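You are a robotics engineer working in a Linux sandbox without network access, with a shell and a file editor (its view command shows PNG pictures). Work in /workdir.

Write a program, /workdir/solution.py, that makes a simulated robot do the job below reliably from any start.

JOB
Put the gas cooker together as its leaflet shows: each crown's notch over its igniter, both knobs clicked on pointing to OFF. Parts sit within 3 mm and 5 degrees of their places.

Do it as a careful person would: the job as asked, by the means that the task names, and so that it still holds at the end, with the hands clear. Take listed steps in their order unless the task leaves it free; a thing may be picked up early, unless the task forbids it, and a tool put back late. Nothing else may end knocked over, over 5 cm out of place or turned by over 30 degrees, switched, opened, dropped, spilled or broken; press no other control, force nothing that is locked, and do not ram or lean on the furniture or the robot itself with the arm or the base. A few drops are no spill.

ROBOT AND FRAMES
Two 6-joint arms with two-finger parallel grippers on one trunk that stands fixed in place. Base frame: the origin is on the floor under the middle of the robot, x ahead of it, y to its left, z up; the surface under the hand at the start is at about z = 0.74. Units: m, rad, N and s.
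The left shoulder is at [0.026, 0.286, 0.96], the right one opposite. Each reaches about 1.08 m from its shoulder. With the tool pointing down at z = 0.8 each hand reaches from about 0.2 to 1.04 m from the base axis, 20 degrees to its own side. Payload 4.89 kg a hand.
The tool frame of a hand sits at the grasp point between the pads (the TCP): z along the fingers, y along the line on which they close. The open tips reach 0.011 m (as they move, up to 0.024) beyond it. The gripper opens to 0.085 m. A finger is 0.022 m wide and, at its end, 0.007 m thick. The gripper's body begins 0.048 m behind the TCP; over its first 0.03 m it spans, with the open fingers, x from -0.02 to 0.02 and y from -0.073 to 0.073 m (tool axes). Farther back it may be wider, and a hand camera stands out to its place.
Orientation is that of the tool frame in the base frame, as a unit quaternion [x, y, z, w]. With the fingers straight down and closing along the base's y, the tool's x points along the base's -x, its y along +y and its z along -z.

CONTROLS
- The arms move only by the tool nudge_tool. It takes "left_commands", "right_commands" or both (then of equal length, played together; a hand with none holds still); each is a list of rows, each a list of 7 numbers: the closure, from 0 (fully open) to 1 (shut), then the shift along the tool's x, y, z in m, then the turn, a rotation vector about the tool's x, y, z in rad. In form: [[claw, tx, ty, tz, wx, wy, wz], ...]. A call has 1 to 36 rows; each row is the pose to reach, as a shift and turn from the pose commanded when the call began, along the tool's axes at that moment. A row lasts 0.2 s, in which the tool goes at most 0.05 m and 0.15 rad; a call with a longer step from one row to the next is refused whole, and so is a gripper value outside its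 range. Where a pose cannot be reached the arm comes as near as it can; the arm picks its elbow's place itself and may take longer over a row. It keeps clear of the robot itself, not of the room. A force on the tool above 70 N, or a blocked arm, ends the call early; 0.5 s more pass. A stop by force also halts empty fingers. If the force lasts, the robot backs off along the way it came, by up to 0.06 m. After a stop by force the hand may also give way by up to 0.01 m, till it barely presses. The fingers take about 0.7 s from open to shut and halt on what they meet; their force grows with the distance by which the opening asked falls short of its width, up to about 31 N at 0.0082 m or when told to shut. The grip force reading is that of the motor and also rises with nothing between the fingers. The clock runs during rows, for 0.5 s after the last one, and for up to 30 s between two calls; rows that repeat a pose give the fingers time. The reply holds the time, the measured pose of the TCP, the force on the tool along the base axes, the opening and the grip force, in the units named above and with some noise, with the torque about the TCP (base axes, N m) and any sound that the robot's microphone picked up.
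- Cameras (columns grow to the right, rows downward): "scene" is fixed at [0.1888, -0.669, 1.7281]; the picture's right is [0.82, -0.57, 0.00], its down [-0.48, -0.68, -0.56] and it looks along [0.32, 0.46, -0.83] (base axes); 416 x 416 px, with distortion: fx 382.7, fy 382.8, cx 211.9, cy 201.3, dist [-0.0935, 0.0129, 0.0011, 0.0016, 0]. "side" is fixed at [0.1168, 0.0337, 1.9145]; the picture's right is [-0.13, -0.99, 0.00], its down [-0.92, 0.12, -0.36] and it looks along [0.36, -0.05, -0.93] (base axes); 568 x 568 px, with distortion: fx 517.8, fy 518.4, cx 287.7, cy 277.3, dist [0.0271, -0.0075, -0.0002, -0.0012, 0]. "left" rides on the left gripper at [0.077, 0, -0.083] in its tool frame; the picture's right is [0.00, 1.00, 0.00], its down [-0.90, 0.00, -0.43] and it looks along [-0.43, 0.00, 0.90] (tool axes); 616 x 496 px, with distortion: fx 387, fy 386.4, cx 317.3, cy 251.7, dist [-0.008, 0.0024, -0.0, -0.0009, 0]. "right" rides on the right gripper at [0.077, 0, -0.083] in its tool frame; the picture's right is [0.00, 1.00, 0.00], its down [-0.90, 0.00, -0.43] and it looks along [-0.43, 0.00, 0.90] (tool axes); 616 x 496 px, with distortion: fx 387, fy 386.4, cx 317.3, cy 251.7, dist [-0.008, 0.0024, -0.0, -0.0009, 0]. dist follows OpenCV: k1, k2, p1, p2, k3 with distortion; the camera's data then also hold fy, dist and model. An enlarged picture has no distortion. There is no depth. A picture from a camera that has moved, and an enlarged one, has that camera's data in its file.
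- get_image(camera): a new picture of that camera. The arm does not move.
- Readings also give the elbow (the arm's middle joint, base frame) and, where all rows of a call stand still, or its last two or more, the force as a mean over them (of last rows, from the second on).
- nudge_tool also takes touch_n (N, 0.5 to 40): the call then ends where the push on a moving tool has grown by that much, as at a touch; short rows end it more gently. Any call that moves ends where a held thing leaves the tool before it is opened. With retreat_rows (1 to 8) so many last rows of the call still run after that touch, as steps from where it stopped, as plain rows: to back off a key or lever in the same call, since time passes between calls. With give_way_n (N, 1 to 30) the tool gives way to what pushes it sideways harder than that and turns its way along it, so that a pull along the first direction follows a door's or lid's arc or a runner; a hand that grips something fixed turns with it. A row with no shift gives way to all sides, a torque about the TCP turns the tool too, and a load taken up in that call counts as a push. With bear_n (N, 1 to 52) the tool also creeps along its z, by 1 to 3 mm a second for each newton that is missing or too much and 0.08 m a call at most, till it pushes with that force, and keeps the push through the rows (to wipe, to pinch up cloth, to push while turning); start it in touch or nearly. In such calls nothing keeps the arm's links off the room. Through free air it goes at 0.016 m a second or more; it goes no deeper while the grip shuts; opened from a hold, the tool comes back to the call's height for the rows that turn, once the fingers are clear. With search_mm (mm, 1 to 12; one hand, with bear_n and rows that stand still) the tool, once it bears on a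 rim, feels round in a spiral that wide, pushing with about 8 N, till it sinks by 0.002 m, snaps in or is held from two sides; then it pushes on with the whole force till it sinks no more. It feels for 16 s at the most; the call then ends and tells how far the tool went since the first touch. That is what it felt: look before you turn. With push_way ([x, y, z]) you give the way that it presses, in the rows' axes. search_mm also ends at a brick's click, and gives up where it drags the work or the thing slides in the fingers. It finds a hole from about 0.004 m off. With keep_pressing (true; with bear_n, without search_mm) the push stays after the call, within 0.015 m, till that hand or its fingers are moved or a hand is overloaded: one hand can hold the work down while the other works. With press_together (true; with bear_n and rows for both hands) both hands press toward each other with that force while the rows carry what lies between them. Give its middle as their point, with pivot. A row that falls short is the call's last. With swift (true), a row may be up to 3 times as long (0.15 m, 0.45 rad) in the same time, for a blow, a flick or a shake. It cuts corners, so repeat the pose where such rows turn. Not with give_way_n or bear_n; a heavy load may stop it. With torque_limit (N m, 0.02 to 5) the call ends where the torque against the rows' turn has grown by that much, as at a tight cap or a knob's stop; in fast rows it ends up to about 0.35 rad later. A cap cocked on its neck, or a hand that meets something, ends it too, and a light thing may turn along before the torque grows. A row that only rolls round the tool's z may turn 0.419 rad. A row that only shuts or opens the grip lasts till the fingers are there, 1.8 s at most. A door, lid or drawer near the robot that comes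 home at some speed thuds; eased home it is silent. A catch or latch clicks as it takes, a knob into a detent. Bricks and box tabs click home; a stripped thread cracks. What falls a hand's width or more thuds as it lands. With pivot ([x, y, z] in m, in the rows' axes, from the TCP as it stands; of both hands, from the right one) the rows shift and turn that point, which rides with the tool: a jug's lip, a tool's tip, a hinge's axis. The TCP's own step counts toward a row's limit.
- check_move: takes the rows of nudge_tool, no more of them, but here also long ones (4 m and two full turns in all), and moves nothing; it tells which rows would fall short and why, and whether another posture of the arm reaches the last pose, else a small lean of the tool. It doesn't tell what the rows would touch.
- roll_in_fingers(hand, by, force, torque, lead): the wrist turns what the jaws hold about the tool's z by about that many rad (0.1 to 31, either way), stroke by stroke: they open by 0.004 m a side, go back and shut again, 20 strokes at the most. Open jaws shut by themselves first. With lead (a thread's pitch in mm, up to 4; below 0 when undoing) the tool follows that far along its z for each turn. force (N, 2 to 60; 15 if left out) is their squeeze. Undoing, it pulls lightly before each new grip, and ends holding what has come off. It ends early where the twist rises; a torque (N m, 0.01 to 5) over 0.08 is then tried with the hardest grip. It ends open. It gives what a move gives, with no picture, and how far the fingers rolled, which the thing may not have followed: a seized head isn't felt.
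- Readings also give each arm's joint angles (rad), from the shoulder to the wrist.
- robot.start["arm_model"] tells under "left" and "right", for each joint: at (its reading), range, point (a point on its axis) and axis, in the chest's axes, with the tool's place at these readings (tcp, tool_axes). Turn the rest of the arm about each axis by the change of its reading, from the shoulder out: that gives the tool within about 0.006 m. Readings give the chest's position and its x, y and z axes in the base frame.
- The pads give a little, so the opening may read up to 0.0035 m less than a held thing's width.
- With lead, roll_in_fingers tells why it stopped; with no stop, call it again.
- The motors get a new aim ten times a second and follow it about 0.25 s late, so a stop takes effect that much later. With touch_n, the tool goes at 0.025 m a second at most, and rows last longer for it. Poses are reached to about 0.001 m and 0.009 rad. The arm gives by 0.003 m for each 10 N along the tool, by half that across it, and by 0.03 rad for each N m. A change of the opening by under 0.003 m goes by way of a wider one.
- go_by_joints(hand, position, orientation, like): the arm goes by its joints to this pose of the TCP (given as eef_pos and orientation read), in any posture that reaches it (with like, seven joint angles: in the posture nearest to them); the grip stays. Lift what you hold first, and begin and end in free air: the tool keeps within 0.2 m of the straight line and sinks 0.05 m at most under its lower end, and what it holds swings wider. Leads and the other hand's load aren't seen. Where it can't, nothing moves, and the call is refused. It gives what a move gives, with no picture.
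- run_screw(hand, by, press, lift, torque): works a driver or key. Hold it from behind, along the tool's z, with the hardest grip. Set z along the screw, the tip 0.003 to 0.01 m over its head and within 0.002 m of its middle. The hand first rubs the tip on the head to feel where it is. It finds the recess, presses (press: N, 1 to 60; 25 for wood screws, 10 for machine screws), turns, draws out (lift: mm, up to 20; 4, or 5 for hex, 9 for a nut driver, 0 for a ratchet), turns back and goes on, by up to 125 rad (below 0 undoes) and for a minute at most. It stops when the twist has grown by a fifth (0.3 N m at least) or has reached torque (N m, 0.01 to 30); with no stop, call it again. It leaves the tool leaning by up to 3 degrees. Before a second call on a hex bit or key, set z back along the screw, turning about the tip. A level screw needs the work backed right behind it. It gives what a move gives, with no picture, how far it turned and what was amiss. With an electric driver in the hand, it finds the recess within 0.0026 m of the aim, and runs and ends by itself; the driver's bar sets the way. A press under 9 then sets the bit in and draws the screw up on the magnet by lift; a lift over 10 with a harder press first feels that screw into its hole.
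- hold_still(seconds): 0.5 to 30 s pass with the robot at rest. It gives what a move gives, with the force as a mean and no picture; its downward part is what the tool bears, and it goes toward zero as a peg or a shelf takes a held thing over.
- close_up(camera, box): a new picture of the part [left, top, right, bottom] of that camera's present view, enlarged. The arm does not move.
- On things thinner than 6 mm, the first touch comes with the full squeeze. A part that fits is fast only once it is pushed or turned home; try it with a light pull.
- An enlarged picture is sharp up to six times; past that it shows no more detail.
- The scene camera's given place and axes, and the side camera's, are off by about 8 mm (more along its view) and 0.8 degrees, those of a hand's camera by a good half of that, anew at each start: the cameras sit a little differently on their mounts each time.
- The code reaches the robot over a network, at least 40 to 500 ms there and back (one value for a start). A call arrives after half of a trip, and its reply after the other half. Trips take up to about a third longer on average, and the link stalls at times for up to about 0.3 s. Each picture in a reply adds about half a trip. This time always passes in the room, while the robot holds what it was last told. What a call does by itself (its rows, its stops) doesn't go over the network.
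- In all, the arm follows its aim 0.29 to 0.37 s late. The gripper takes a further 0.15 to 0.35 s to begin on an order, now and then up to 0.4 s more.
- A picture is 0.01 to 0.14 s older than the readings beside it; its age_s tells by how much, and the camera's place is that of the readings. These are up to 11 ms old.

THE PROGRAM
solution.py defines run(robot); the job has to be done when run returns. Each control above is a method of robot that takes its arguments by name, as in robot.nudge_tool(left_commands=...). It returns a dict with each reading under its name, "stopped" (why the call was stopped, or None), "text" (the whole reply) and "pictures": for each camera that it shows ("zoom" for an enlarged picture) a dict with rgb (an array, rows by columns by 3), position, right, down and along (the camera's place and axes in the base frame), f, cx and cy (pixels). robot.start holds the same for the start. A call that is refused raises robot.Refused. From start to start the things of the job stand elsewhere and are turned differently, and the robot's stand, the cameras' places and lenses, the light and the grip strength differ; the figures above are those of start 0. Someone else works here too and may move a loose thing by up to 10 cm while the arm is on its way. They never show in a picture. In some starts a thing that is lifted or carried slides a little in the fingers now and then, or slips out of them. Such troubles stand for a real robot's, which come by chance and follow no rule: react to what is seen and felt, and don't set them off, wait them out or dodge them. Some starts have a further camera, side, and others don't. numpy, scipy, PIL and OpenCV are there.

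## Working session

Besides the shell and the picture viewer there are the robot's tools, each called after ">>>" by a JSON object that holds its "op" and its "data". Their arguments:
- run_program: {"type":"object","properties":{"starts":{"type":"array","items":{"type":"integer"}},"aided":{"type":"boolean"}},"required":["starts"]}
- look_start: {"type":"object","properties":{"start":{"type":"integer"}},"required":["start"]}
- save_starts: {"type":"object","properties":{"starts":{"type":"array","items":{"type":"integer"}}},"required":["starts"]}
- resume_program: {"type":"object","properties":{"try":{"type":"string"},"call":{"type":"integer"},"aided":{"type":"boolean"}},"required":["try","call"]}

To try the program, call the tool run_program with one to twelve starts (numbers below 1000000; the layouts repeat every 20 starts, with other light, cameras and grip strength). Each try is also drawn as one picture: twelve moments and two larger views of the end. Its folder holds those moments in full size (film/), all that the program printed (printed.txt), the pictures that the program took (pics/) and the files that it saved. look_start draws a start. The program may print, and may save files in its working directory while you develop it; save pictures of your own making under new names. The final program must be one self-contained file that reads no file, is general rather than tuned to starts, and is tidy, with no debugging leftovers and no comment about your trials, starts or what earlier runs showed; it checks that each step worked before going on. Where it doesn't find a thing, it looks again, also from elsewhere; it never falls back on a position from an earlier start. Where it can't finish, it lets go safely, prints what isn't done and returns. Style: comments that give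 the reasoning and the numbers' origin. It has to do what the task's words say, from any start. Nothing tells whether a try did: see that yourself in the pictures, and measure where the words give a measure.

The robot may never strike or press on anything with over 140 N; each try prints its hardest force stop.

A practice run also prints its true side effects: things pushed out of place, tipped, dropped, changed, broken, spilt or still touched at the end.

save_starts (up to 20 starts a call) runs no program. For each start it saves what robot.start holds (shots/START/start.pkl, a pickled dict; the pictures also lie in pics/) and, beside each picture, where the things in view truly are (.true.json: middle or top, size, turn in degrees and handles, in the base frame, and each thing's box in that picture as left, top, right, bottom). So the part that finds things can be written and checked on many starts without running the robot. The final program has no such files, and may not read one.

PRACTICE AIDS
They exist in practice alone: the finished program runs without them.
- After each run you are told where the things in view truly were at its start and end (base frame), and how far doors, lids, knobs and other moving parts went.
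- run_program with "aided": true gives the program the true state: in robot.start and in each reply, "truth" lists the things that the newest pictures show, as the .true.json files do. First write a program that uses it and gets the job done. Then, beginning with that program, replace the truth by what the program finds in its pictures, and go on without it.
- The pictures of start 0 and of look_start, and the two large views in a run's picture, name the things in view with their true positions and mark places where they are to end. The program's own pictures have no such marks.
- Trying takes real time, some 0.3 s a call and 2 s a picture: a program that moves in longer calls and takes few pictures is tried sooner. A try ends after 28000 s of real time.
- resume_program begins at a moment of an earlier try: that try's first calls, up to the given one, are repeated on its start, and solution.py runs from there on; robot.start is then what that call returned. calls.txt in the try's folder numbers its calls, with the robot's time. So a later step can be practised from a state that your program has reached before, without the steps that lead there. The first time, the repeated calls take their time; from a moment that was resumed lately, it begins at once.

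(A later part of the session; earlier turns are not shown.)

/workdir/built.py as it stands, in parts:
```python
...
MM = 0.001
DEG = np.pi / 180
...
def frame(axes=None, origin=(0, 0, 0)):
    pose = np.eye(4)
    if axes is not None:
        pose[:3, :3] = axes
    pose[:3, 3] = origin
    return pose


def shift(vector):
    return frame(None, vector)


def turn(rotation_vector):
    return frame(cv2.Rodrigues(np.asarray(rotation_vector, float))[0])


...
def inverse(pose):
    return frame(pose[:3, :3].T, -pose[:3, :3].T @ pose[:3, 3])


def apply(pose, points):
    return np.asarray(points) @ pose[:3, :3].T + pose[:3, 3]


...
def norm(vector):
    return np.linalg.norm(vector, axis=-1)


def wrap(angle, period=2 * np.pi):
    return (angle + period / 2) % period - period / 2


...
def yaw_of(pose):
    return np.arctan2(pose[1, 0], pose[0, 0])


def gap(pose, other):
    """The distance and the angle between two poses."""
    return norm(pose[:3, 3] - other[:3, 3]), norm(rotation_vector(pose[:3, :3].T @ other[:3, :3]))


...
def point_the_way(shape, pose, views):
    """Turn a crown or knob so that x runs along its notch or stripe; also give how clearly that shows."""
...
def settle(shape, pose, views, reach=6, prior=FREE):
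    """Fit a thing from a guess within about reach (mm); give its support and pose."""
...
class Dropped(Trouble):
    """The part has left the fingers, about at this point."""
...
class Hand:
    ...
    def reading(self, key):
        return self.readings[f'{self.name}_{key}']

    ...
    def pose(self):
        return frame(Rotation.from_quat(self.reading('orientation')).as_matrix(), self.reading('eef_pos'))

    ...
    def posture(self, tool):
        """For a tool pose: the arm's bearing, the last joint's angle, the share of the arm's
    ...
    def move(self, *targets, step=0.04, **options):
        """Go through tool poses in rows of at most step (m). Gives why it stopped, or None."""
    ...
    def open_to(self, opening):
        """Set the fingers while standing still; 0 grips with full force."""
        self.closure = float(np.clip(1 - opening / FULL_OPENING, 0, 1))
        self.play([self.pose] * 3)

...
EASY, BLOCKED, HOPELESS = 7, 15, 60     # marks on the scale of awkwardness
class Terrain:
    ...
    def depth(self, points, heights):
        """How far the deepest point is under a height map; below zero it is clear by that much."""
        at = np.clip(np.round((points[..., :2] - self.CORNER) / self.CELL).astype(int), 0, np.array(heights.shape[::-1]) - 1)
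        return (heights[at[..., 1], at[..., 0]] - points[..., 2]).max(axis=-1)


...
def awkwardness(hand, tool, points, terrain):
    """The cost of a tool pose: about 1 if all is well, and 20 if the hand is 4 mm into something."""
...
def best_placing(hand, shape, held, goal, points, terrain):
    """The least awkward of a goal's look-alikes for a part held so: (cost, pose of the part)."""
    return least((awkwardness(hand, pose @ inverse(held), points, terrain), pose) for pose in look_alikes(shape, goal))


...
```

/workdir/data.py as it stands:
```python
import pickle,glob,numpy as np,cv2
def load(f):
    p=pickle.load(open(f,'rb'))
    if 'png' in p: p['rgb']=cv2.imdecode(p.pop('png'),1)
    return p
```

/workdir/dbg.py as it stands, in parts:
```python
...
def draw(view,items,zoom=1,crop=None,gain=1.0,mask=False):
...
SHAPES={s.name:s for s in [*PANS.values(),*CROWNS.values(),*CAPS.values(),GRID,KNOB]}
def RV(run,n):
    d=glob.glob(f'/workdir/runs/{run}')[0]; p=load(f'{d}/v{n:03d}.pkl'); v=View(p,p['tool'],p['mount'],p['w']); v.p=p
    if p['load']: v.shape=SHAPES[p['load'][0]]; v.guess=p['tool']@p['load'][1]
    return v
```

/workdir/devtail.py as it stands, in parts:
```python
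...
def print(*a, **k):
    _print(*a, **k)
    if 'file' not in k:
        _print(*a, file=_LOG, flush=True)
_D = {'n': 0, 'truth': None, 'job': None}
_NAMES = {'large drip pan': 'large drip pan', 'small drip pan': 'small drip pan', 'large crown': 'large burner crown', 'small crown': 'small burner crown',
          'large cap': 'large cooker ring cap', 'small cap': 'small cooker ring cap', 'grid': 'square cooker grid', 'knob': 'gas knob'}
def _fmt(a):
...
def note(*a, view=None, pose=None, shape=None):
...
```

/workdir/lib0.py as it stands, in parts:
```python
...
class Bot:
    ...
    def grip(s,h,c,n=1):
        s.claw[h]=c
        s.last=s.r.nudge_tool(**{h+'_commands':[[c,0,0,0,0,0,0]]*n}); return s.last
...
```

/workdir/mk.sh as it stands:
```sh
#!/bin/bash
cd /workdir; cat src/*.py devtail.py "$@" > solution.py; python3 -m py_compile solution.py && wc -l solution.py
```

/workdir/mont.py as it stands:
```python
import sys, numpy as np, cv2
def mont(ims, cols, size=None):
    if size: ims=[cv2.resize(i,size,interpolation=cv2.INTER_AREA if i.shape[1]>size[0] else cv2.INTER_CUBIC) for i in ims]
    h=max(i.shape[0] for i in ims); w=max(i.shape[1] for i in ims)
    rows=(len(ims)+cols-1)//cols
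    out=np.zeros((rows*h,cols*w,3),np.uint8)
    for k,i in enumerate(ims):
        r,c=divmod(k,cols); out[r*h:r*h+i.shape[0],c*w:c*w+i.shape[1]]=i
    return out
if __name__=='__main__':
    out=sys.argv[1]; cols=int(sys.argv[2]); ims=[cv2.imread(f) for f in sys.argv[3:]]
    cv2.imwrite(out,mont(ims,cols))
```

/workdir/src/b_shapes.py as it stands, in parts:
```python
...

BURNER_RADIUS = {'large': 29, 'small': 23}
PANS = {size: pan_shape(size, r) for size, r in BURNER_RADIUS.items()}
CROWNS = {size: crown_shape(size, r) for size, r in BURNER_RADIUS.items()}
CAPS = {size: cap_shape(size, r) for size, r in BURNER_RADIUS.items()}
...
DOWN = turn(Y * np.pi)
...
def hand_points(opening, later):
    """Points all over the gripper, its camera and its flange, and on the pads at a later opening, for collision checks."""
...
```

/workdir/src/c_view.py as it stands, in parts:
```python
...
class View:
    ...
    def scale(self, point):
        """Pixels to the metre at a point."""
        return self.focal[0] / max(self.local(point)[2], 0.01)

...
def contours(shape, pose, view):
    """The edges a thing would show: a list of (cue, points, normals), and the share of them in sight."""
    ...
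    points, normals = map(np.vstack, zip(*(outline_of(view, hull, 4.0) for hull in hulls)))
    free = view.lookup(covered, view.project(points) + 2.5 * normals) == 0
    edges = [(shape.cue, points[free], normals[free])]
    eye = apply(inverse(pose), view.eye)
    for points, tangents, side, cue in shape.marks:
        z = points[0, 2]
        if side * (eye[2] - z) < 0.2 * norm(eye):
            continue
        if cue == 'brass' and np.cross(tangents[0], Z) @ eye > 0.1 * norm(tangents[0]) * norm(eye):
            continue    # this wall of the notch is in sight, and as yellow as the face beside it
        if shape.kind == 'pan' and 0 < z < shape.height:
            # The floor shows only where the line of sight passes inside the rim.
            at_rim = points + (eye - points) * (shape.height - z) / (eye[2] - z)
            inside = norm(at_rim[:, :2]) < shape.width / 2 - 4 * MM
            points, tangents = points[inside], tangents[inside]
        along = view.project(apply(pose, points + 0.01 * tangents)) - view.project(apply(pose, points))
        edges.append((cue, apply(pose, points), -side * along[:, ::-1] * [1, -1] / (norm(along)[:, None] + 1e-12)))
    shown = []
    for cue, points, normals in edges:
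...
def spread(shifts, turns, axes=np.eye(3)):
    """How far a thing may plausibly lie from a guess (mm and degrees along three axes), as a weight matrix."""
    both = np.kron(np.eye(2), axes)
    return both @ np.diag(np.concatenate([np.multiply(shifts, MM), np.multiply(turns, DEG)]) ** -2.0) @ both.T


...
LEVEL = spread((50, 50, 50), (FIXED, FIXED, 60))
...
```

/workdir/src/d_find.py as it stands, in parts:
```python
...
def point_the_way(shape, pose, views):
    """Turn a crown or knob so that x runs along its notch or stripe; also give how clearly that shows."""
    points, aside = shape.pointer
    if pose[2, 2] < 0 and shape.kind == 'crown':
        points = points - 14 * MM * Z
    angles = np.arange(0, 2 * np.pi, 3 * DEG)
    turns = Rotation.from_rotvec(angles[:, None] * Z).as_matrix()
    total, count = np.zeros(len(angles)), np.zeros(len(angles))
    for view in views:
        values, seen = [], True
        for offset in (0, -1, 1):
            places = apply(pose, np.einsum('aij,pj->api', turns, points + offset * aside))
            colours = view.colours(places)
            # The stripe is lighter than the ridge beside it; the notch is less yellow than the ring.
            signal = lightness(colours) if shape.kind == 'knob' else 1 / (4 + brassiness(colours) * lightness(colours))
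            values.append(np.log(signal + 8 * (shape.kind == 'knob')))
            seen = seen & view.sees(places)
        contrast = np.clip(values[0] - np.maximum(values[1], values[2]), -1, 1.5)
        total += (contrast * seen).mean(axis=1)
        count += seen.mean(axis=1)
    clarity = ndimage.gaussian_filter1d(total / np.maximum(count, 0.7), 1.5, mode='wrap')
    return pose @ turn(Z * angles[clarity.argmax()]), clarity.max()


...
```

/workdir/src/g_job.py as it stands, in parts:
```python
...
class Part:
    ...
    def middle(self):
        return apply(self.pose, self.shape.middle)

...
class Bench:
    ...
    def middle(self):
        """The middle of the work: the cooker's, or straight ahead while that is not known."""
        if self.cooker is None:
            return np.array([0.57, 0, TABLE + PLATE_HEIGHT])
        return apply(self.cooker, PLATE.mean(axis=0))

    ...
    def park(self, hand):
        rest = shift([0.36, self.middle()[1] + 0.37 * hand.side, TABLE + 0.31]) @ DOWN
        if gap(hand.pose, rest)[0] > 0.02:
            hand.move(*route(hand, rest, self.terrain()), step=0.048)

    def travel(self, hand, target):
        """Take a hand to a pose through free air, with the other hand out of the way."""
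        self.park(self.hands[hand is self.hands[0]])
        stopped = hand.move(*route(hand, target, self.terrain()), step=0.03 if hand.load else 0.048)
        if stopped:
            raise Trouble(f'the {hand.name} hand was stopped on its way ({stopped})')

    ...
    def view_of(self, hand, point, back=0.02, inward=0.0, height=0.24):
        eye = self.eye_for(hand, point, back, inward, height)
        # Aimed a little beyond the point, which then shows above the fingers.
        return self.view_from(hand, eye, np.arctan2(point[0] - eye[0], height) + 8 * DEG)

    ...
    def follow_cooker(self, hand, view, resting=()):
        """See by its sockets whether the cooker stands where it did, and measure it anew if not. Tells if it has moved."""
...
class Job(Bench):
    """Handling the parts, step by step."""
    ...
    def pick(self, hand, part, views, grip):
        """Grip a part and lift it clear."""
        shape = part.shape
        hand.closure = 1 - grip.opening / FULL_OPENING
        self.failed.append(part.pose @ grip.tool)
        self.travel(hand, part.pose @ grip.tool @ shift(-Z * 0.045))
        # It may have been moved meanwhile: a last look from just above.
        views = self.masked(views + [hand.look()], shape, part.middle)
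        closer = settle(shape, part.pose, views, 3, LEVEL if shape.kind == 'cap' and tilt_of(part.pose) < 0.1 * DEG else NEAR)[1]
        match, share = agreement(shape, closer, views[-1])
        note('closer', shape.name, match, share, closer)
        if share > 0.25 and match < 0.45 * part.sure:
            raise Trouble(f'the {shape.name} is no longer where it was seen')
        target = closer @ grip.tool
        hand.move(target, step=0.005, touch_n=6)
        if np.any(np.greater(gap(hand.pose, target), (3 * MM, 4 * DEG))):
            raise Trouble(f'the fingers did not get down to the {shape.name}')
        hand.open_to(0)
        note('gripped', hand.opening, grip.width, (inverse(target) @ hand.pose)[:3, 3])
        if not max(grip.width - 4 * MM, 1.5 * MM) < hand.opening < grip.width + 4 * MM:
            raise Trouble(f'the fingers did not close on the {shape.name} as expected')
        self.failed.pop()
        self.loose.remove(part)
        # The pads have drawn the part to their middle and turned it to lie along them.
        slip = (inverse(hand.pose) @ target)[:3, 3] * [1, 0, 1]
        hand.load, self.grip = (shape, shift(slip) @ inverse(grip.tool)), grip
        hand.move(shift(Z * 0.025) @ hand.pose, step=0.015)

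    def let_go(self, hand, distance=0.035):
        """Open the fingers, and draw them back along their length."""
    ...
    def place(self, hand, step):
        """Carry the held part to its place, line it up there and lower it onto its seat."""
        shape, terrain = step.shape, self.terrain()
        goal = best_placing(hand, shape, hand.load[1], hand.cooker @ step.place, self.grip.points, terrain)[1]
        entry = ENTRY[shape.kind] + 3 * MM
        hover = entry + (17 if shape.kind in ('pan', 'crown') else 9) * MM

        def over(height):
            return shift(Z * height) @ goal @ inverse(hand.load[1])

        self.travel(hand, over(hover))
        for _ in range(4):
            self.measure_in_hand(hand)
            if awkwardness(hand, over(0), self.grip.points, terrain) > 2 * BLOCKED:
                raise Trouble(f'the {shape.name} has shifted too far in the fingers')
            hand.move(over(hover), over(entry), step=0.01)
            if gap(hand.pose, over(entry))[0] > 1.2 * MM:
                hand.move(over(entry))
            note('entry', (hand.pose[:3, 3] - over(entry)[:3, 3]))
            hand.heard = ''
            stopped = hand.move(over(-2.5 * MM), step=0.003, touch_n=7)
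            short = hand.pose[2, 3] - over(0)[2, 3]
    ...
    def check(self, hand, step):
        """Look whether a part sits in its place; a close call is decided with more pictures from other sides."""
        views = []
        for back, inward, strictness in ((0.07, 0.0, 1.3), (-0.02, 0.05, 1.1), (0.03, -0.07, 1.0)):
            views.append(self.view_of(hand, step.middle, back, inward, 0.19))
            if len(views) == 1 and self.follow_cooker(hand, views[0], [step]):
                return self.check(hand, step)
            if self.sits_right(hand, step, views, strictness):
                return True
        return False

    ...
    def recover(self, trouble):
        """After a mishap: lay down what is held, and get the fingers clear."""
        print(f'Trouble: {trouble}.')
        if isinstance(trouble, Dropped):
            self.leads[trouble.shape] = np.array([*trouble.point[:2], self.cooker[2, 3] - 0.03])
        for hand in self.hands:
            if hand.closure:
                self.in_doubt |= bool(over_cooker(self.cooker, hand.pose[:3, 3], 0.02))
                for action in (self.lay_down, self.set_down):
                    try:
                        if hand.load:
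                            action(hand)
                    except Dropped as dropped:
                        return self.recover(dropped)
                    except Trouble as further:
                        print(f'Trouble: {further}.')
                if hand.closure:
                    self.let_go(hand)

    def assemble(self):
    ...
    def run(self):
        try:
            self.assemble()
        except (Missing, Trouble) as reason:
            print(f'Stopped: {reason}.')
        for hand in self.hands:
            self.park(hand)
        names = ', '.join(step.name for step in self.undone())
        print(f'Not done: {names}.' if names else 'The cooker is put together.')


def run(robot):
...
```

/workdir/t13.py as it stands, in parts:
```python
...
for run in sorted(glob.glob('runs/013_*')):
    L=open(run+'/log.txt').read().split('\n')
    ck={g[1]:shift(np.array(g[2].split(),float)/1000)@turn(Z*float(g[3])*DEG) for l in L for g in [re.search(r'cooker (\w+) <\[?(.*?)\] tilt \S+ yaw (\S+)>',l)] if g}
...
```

```bash
cd /workdir && cat dbg.py && cat t10.py && cat dev_scatter.py
```

```text
import glob,pickle,numpy as np,cv2,time,sys
from mont import mont
from data import load
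import os
_src=''.join(open(f).read() for f in sorted(glob.glob('/workdir/src/*.py')))
_src+='\ndef note(*a,**k): pass\n'
if open('/workdir/built.py').read()!=_src: open('/workdir/built.py','w').write(_src)
from built import *
np.set_printoptions(precision=4,suppress=True,linewidth=170)
CAMT=frame(np.array([[0,1,0],[-.9026,0,-.4305],[-.4305,0,.9026]]).T,[0.077,0,-0.083]); CAMT[:3,:3]=Rotation.from_matrix(CAMT[:3,:3]).as_matrix()
def old_view(p,mount,w):
    ax=np.column_stack([p[k] for k in('right','down','along')])
    return View(p,frame(Rotation.from_matrix(ax).as_matrix(),p['position'])@inverse(CAMERA_ON_TOOL),mount,w)
def mnt(he): return shift(he[:3])@turn(he[3:])
def draw(view,items,zoom=1,crop=None,gain=1.0,mask=False):
    im=np.clip(255*(view.rgb/255)**(1/gain),0,255).astype(np.uint8)[:,:,::-1].copy()
    if mask: im[view.hidden>0]=im[view.hidden>0]//2+np.uint8([60,0,60])
    o=np.zeros(2)
    if crop is not None:
        c=view.project(crop[0]); h=int(crop[1]*view.scale(crop[0])); o=np.round(c-h).astype(int)
        im=cv2.warpAffine(im,np.float32([[1,0,-o[0]],[0,1,-o[1]]]),(2*h,2*h)); zoom=crop[2]/(2*h)
    im=cv2.resize(im,None,fx=zoom,fy=zoom,interpolation=cv2.INTER_CUBIC)
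    for shape,pose in items:
        for cue,P,n in contours(shape,pose,view)[0]:
            for q in (view.project(P)-o+.5)*zoom-.5: cv2.circle(im,tuple(np.round(q*4).astype(int)),3,(0,0,255),-1,cv2.LINE_AA,2)
        if shape.kind in('crown','knob'):
            a=(view.project(apply(pose,[[0,0,shape.height],[shape.width/2,0,shape.height]]))-o+.5)*zoom-.5
            cv2.line(im,tuple(a[0].astype(int)),tuple(a[1].astype(int)),(0,255,0),1)
    return im
SHAPES={s.name:s for s in [*PANS.values(),*CROWNS.values(),*CAPS.values(),GRID,KNOB]}
def RV(run,n):
    d=glob.glob(f'/workdir/runs/{run}')[0]; p=load(f'{d}/v{n:03d}.pkl'); v=View(p,p['tool'],p['mount'],p['w']); v.p=p
    if p['load']: v.shape=SHAPES[p['load'][0]]; v.guess=p['tool']@p['load'][1]
    return v
from dbg import *
run=sys.argv[1]; name=sys.argv[2]; pt=np.array(eval(sys.argv[3])); half=float(sys.argv[4])
ims=[]
for n in eval(sys.argv[5]):
    v=RV(run,n)
    if not v.sees(pt): continue
    ts=[t for t in (v.p['truth'] or []) if name in t['name'] and norm(t['centre']-pt)<0.05]
    print(n,[{k:t[k] for k in t if k not in('box','name')} for t in ts][:1])
    im=draw(v,[],gain=1.6,crop=(pt,half,300)); cv2.putText(im,str(n),(5,20),0,.6,(0,0,255),2); ims.append(cv2.resize(im,(300,300)))
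    if len(ims)==12: break
while len(ims)%4: ims.append(ims[0]*0)
cv2.imwrite('v/p1.png',np.vstack([np.hstack(ims[i:i+4]) for i in range(0,len(ims),4)]))


# ---- dataset: let parts fall in odd ways and picture them ----
def _scatter(self):
    rng = np.random.default_rng(int(self.robot.start['left_eef_pos'][0] * 1e4))
    self.survey(self.loose, self.find_cooker())
    missing = set()
    for k, (name, shape, place) in enumerate(leaflet_steps()):
        size = k % 2
        drop = rng.random() < (0.45 if shape.kind in ('pan', 'crown') else 0.7) or shape.kind == 'knob' or (shape.kind == 'cap' and size in missing)
        try:
            if not self.loose[shape]:
                continue
            self.survey = lambda *a: None
            found = self.find(shape, self.cooker @ place)
            if not found:
                missing.add(size) if shape.kind == 'crown' else None
                continue
            hand, pose, views = found
            grip = self.pick(hand, shape, pose, views, hand.cooker @ place)
            if not drop:
                self.place(hand, grip, place)
                self.let_go(hand, grip.opening)
                self.fitted.append((shape, place))
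                hand.closure = 0.0
                continue
            if shape.kind == 'crown':
                missing.add(size)
            goal = (hand.cooker @ place)[:3, 3]
            mode = rng.choice(['path', 'flip'], p=[0.45, 0.55] if shape.width < 0.07 else [0.8, 0.2])
            share = rng.uniform(0.3, 0.95) if mode == 'path' else rng.uniform(0.0, 0.3)
            at = pose[:3, 3] + share * (goal - pose[:3, 3]) + [*rng.normal(0, 0.012, 2), 0]
            at[0] = np.clip(at[0], self.middle()[0] - 0.08, self.middle()[0] + 0.1)
            terrain = self.terrain()
            tool = hand.pose
            if mode == 'flip':
                # fingers sideways, a little upward
                tool = turn(Z * hand.side * -60 * DEG) @ turn(-Y * rng.uniform(100, 125) * DEG) @ turn(Z * np.pi) @ DOWN
                tool = turn(X * -hand.side * rng.uniform(75, 80) * DEG) @ DOWN if rng.random() < 0 else tool
            part = tool @ hand.load[1]
            part[:3, 3] += at - apply(part, shape.middle)
            tool = part @ inverse(hand.load[1])
            pts = np.vstack([apply(part, shape.corners), apply(tool, hand_points(0.085))])
            if mode == 'flip':
                pts = np.vstack([pts, hand.posture(tool)[3] - 0.08 * Z])
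            tool = shift(Z * (terrain.depth(pts, terrain.roomy) + rng.uniform(0.012, 0.03))) @ tool
            if mode == 'flip':
                up = shift([*at[:2], 1.12]) @ frame(hand.pose[:3, :3])
                self.travel(hand, up)
                hand.move(shift(Z * (1.15 - tool[2, 3])) @ tool)
                hand.move(tool)
            else:
                self.travel(hand, tool)
            note('DROP', shape.name, mode, hand.pose, hand.pose @ hand.load[1])
            hand.load = None
            hand.open_to(0.085)
            hand.move(shift(Z * max(1.15 - hand.pose[2, 3], 0)) @ hand.pose)
            hand.move(shift([*at[:2], 1.12]) @ DOWN)
            at[2] = self.cooker[2, 3] - 0.03
            v = self.view_of(hand, at, 0.02, 0, 0.33)
            ts = [t for t in v.truth or [] if t['name'] == _NAMES[shape.name]]
            if not ts:
                note('GONE', shape.name)
                continue
            t = min(ts, key=lambda t: norm(t['centre'] - at))
            c = np.array(t['centre'])
            first = _D['n'] - 1
            if c[2] > 0.7:
                h = self.hand_for(c)
                aim = c + [*rng.normal(0, 0.02, 2), 0]
                for back, inward, height in ((0.02, 0, 0.24), (0.1, 0.06, 0.21), (0.07, -0.08, 0.22)):
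                    self.view_of(h, aim, back, inward, height)
                _pk.dump(dict(name=shape.name, truth=t, first=first, cooker=h.cooker, fitted=[(s.name, p) for s, p in self.fitted],
                              loose={s.name: f for s, f in self.loose.items()}), open('case%03d.pkl' % first, 'wb'))
                self.extra = getattr(self, 'extra', []) + [c + block((-1, 1), (-1, 1), (-1, 1)) * [shape.width / MM / 2, shape.width / MM / 2, (t['foot_top_z'][1] - c[2]) / MM]]
            note('CASE', first, shape.name, c, t['tilt'])
        except Trouble as trouble:
            print(name, trouble)
            if shape.kind == 'crown':
                missing.add(size)
            for h in self.hands:
                h.load = None
                h.open_to(min(h.opening + 0.02, 0.085))
                h.move(h.pose @ shift(-Z * 0.035))
                h.closure = 0.0
Job.run = _scatter
def _terrain(self):
    if self.cooker is None:
        return Terrain(TABLE + 0.12, [])
    things = [(shape, pose) for shape, found in self.loose.items() for sure, pose in found if sure > 0.5]
    things += [(shape, self.cooker @ place) for shape, place in self.fitted]
    hulls = [apply(self.cooker, hull) for hull in cooker_hulls()] + getattr(self, 'extra', [])
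    return Terrain(self.cooker[2, 3] - PLATE_HEIGHT, hulls + [apply(pose, hull) for shape, pose in things for hull in shape.hulls])
Job.terrain = _terrain
```

```bash
cd /workdir && cat > t17.py <<'E'
from dbg import *
ims=[]
for run,n in (('015_start19',52),('015_start6',38),('014_start18',32),('015_start18',44)):
    v=RV(run,n); s=v.shape
    m,p=settle(s,v.guess,[v],3,spread((6,6,6),(12,12,12)))
    c=apply(v.guess,[0.019,0,0.024])
    ims.append(np.vstack([cv2.resize(draw(v,it,gain=1.3,crop=(c,0.012,300)),(300,300)) for it in ([],[(s,v.guess)],[(s,p)])]))
    print(run,m,yaw_of(inverse(v.guess)@p)/DEG, apply(inverse(p),v.eye), [ (e[0],len(e[1])) for e in contours(s,p,v)[0]], yaw_of(inverse(v.guess)@point_the_way(s,p,[v])[0])/DEG)
cv2.imwrite('v/p1.png',np.hstack(ims))
E
python3 t17.py
```

```text
015_start19 0.7920341107206471 3.224668377792789 [ 0.0757 -0.0052  0.1111] [('brass', 83), ('any', 49), ('hub', 72), ('brass', 8)] 0.22469082693184217
015_start6 0.770496437193055 1.4369491773673748 [ 0.0746 -0.0067  0.1133] [('brass', 83), ('any', 48), ('hub', 72), ('brass', 8)] -1.562976844999906
014_start18 0.7695561628238046 2.61940567620301 [ 0.0828 -0.0023  0.124 ] [('brass', 73), ('any', 48), ('hub', 72), ('brass', 8)] -0.38069899476180574
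015_start18 0.7709932950791123 -0.34422830940273735 [0.0834 0.005  0.1262] [('brass', 73), ('any', 48), ('hub', 72), ('brass', 8)] -0.34422830940273735
```

View /workdir/v/p1.png

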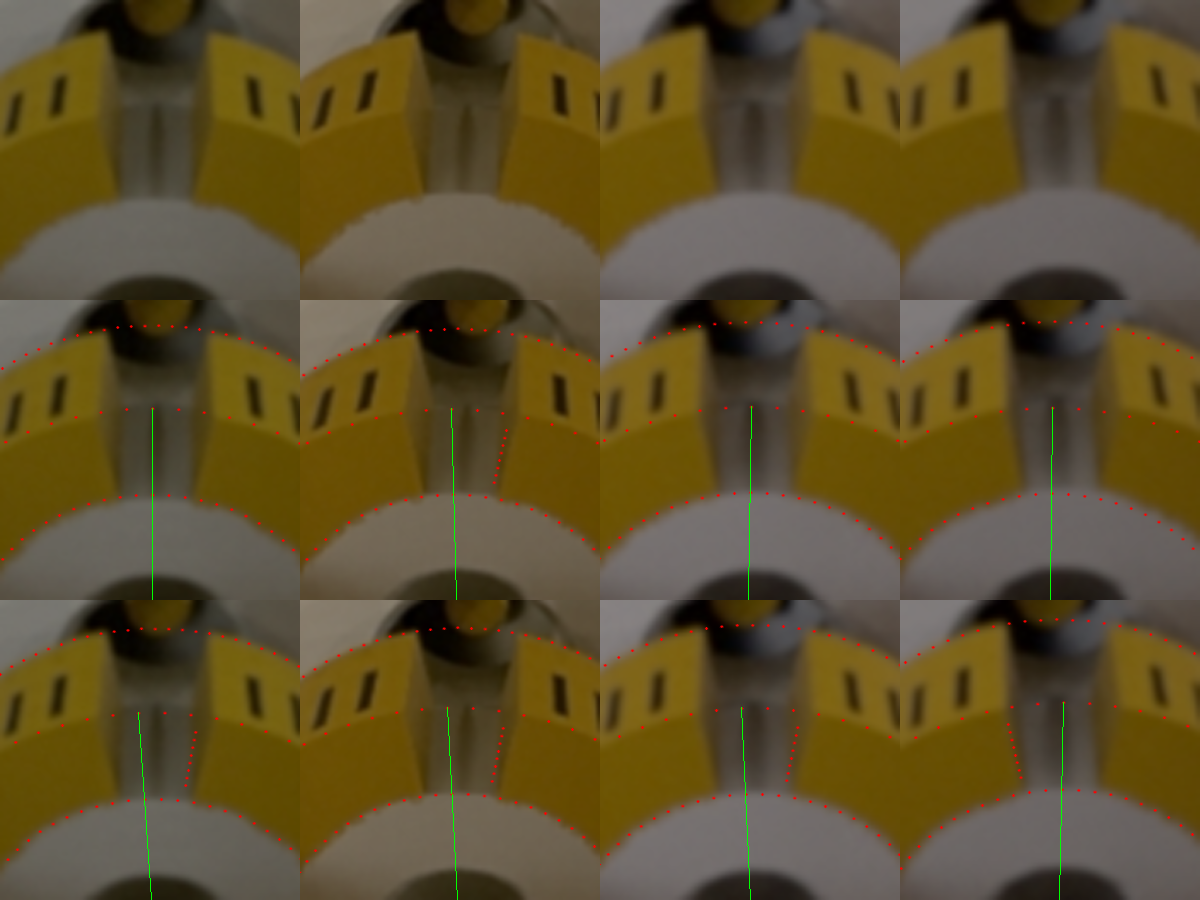

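```bash
cd /workdir && cat > t18.py <<'E'
from dbg import *
import re
res={'in hand':[], 'check':[]}
for d in sorted(glob.glob('runs/01[345]_start*')):
    for l in open(d+'/log.txt'):
        m=re.match(r'\s*\[\d+ p(\d+)\] (in hand|check) (\w+ crown)',l)
        if not m: continue
        v=RV(d[5:],int(m[1])); s=SHAPES[m[3]]
        ts=[t for t in v.p['truth'] or [] if t['name']==m[3].replace('crown','burner crown')]
        if not ts: continue
        t=ts[0]
        errs=[]
        for off in (-3,0,3):
            if m[2]=='in hand': g=v.guess@turn(Z*off*DEG); pr=spread((6,6,6),(12,12,12))
            else: g=shift(np.array(t['centre'])-s.middle)@turn(Z*(t['yaw']+off)*DEG); pr=LEVEL
            mm,p=settle(s,g,[v],3,pr)
            errs.append(wrap(yaw_of(p)-t['yaw']*DEG)/DEG)
        res[m[2]].append(errs)
for k,e in res.items():
    e=np.array(e); print(k,len(e),'rms',np.sqrt((e**2).mean(0)),'max',np.abs(e).max(0)); print(np.round(e[np.abs(e).max(1)>1.3],1).tolist())
E
python3 t18.py
python3 - <<'E'
import re
p='/workdir/src/c_view.py'; s=open(p).read()
old='''        if cue == 'brass' and np.cross(tangents[0], Z) @ eye > 0.1 * norm(tangents[0]) * norm(eye):
            continue    # this wall of the notch is in sight, and as yellow as the face beside it
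'''
new='''        if cue == 'brass':
            # Where a wall of the notch is in sight, the brass ends at its foot, till the other wall hides that.
            facing = np.cross(tangents[0], Z) @ eye / (norm(tangents[0]) * norm(eye))
            if facing > 0.25:
                continue
            points = points - (facing > 0) * side * CROWN_RING * Z
'''
assert old in s; open(p,'w').write(s.replace(old,new))
p='/workdir/src/b_shapes.py'; s=open(p).read()
s=s.replace("BURNER_RADIUS = {'large': 29, 'small': 23}\n","BURNER_RADIUS = {'large': 29, 'small': 23}\nCROWN_RING = 14 * MM\n"); open(p,'w').write(s)
p='/workdir/src/c_view.py'; s=open(p).read()
s=s.replace("points = points - 14 * MM * Z","points = points - CROWN_RING * Z"); open(p,'w').write(s)
p='/workdir/src/d_find.py'; s=open(p).read()
s=s.replace("points = points - 14 * MM * Z","points = points - CROWN_RING * Z"); open(p,'w').write(s)
E
python3 t18.py
```

```text
in hand 26 rms [1.4279 1.0646 1.8168] max [3.9795 3.1105 4.6501]
[[-1.4, -1.5, -1.5], [-0.4, -0.5, 3.7], [-4.0, -0.2, -0.2], [-2.8, 0.4, 0.4], [-0.2, 2.7, 3.9], [-0.5, -0.5, 3.5], [-3.7, 3.1, 3.2], [-1.0, 0.3, 4.7], [-2.9, 2.4, 2.5]]
check 28 rms [0.4928 0.4871 1.7122] max [1.3004 1.2566 8.6669]
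[[-0.2, -0.2, 8.7], [1.3, 1.3, 1.3]]
in hand 26 rms [0.4162 0.4067 0.4064] max [0.866  0.7811 0.8235]
[]
check 28 rms [2.0658 1.2181 1.6417] max [6.941  3.5676 3.6408]
[[-1.9, -2.0, 2.8], [-1.3, -1.3, 0.5], [-3.1, 1.4, 1.4], [-3.7, 0.4, 0.3], [-0.6, -0.6, 3.1], [-2.3, -0.3, -0.1], [-1.7, -1.6, 1.4], [-1.0, -1.0, 3.3], [-1.0, -1.0, 3.1], [-2.0, -2.0, 2.1], [-4.0, -3.6, -3.6], [-6.9, 0.9, 0.9], [-1.7, -1.7, 2.4], [-1.3, -1.0, -1.2]]
```

```bash
cd /workdir && for sh in 0.5 0.3 0.0; do for th in 0.25 0.17; do sed -i -E "s/points = points - .*\(facing > 0\) \* side \* CROWN_RING \* Z/points = points - $sh * (facing > 0) * side * CROWN_RING * Z/; s/if facing > [0-9.]+:/if facing > $th:/" src/c_view.py; echo $sh $th; python3 t18.py | grep rms; done; done
```

```text
0.5 0.25
in hand 26 rms [1.6904 1.5968 2.1888] max [3.5406 3.5373 5.251 ]
check 28 rms [1.5615 0.8706 0.8983] max [6.4738 1.7285 1.7111]
0.5 0.17
in hand 26 rms [1.6905 1.5942 1.9318] max [3.5406 3.5373 4.3526]
check 28 rms [1.5627 0.8766 0.9051] max [6.4738 1.7285 1.7111]
0.3 0.25
in hand 26 rms [0.8729 0.8398 1.6659] max [1.9998 2.0152 7.0684]
check 28 rms [1.1891 0.5255 1.1224] max [5.6881 0.9572 5.1535]
0.3 0.17
in hand 26 rms [0.8695 0.8343 0.9234] max [1.9998 2.0152 2.0225]
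check 28 rms [0.5226 0.5328 1.1263] max [1.0106 0.9572 5.1535]
0.0 0.25
in hand 26 rms [1.1513 0.7911 0.8711] max [3.9609 3.1609 3.1182]
check 28 rms [1.7315 0.4757 1.4358] max [8.8072 1.2566 7.1456]
0.0 0.17
in hand 26 rms [1.1523 0.7845 0.8763] max [3.9609 3.1609 3.1182]
check 28 rms [0.4924 0.4864 1.4397] max [1.3004 1.2566 7.1456]
```

```bash
cd /workdir && python3 - <<'E'
p='/workdir/src/c_view.py'; s=open(p).read()
import re
a=s.index("            if facing > 0.17:"); b=s.index("        if shape.kind == 'pan' and 0 < z")
s=s[:a]+'''            if facing > 0.25:
                continue
            points = points - np.clip((facing * CROWN_RING * view.scale(pose[:3, 3]) - 2) / 1.5, 0, 1) * side * CROWN_RING * Z
'''+s[b:]
open(p,'w').write(s)
E
python3 t18.py; sed -i 's/- 2) \/ 1.5, 0, 1)/- 2.5) \/ 1.0, 0, 1)/' src/c_view.py; python3 t18.py; sed -i 's/if facing > 0.25/if facing > 0.17/' src/c_view.py; python3 t18.py
```

```text
in hand 26 rms [0.4161 0.4116 0.6253] max [0.866  0.7811 2.4098]
[[-0.2, -0.3, 2.4]]
check 28 rms [0.5479 0.5258 0.5459] max [1.3004 1.2566 1.2422]
[[1.3, 1.3, 1.2]]
in hand 26 rms [0.4225 0.4107 0.6339] max [0.866  0.7811 2.459 ]
[[-0.2, -0.2, 2.5]]
check 28 rms [0.5103 0.4902 0.5065] max [1.3004 1.2566 1.2687]
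[[1.3, 1.3, 1.3]]
in hand 26 rms [0.5201 0.4217 0.6466] max [1.4421 0.7811 2.459 ]
[[-1.4, 0.1, 0.1], [-0.2, -0.2, 2.5]]
check 28 rms [0.4906 0.4872 0.5026] max [1.3004 1.2566 1.2687]
[[1.3, 1.3, 1.3]]
```

```bash
cd /workdir && python3 - <<'E'
def sub(p, old, new):
    s=open(p).read(); assert s.count(old)==1,(p,old,s.count(old)); open(p,'w').write(s.replace(old,new))
p='/workdir/src/c_view.py'; s=open(p).read()
a=s.index("            # Where a wall of the notch is in sight"); b=s.index("        if shape.kind == 'pan' and 0 < z")
s=s[:a]+'''            # Where a wall of the notch shows 3 px wide or more, the brass ends at its foot, till the other wall hides that.
            facing = np.cross(tangents[0], Z) @ eye / (norm(tangents[0]) * norm(eye))
            if facing > 0.2:
                continue
            points = points - np.clip(facing * CROWN_RING * view.scale(pose[:3, 3]) - 2.5, 0, 1) * side * CROWN_RING * Z
'''+s[b:]
open(p,'w').write(s)
g='/workdir/src/g_job.py'
sub(g,'''        shape, terrain = step.shape, self.terrain()
        goal = best_placing(hand, shape, hand.load[1], hand.cooker @ step.place, self.grip.points, terrain)[1]
''','''        shape, terrain, points = step.shape, self.terrain(), hand_points(self.grip.width, self.grip.width)
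        goal = best_placing(hand, shape, hand.load[1], hand.cooker @ step.place, points, terrain)[1]
''')
sub(g,"if awkwardness(hand, over(0), self.grip.points, terrain) > 2 * BLOCKED:","note('awk', awkwardness(hand, over(0), points, terrain))\n            if awkwardness(hand, over(0), points, terrain) > 2 * BLOCKED:")
sub(g,'''        hand.move(target, step=0.005, touch_n=6)
''','''        if not hand.move(target, step=0.005, touch_n=6) and gap(hand.pose, target)[0] > 2 * MM:
            note('again', (inverse(target) @ hand.pose)[:3, 3])
            hand.move(target, step=0.005, touch_n=6)
        note('down', (inverse(target) @ hand.pose)[:3, 3], gap(hand.pose, target)[1] / DEG, self.hands[0].readings['stopped'], hand.reading('wrist_force'))
''')
sub(g,'''            views.append(self.view_of(hand, step.middle, back, inward, 0.19))
            if len(views) == 1 and self.follow_cooker(hand, views[0], [step]):
                return self.check(hand, step)
''','''            views.append(self.view_of(hand, step.middle, back, inward, 0.19))
            if len(views) == 1 and self.follow_cooker(hand, views[0], [step]):
                views = [self.view_of(hand, step.middle, back, inward, 0.19)]
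''')
sub(g,'''                for action in (self.lay_down, self.set_down):
                    try:
                        if hand.load:
                            action(hand)
                    except Dropped as dropped:
                        return self.recover(dropped)
                    except Trouble as further:
                        print(f'Trouble: {further}.')
                if hand.closure:
                    self.let_go(hand)
''','''            for action in (self.lay_down, self.set_down, self.let_go):
                try:
                    if hand.closure if action == self.let_go else hand.load:
                        action(hand)
                except Dropped as dropped:
                    return self.recover(dropped)
                except Trouble as further:
                    print(f'Trouble: {further}.')
''')
sub(g,'''        except (Missing, Trouble) as reason:
            print(f'Stopped: {reason}.')
        for hand in self.hands:
            self.park(hand)
''','''        except (Missing, Trouble) as reason:
            print(f'Stopped: {reason}.')
        for hand in self.hands:
            try:
                self.park(hand)
            except Trouble as trouble:
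                print(f'Trouble: {trouble}.')
''')
E
cat > dev_stress.py <<'E'


# ---- stress: let parts fall in odd ways, then recover as after a real slip ----
_place0 = Job.place
def _stress_place(self, hand, step):
    rng = self.__dict__.setdefault('rng', np.random.default_rng(int(abs(self.robot_seed) * 1e6) % 2 ** 31))
    done = self.__dict__.setdefault('drops', [])
    shape = step.shape
    if step in done or rng.random() > STRESS[shape.kind][0]:
        done.append(step)
        return _place0(self, hand, step)
    done.append(step)
    start = apply(hand.pose @ hand.load[1], shape.middle)
    flip = rng.random() < STRESS[shape.kind][1]
    share = rng.uniform(0.0, 0.3) if flip else rng.uniform(0.3, 1.0)
    at = start + share * (step.middle - start) + [*rng.normal(0, 0.008, 2), 0]
    terrain, tool = self.terrain(), hand.pose
    if flip:
        at[0] = np.clip(at[0], self.middle()[0] - 0.05, self.middle()[0] + 0.08)
        tool = turn(Z * hand.side * -60 * DEG) @ turn(-Y * rng.uniform(105, 130) * DEG) @ turn(Z * np.pi) @ DOWN
    part = tool @ hand.load[1]
    part[:3, 3] += at - apply(part, shape.middle)
    tool = part @ inverse(hand.load[1])
    pts = np.vstack([apply(part, shape.corners), apply(tool, hand_points(0.085, 0.085))])
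    if flip:
        pts = np.vstack([pts, hand.posture(tool)[3] - 0.08 * Z])
    tool = shift(Z * (terrain.depth(pts, terrain.roomy) + rng.uniform(0.012, 0.03))) @ tool
    if flip:
        self.travel(hand, shift([*at[:2], 1.12]) @ frame(hand.pose[:3, :3]))
        hand.move(shift(Z * (1.15 - tool[2, 3])) @ tool)
        hand.move(tool)
    else:
        self.travel(hand, tool)
    print('DROP', shape.name, 'flip' if flip else 'path', _fmt(hand.pose @ hand.load[1]), file=_LOG)
    hand.load = None
    hand.open_to(0.085)
    if flip:
        hand.move(shift(Z * max(1.15 - hand.pose[2, 3], 0)) @ hand.pose)
        hand.move(shift([*at[:2], 1.12]) @ DOWN)
    hand.closure = 0.01
    raise Dropped(shape, at)
Job.place = _stress_place
_init0 = Job.__init__
def _stress_init(self, robot):
    _init0(self, robot)
    self.robot_seed = float(robot.start['left_eef_pos'][0] + robot.start['pictures']['left']['rgb'].mean())
Job.__init__ = _stress_init
STRESS = {'pan': (0.2, 0.6), 'crown': (0.3, 0.7), 'cap': (0.35, 0.7), 'grid': (0.2, 0.6), 'knob': (0.45, 0.6)}
E
./mk.sh dev_stress.py; python3 t18.py | grep rms
```

```text
1924 solution.py
in hand 26 rms [0.4229 0.4107 0.6379] max [0.866  0.7811 2.459 ]
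check 28 rms [0.4906 0.4873 0.5007] max [1.3004 1.2566 1.2687]
```

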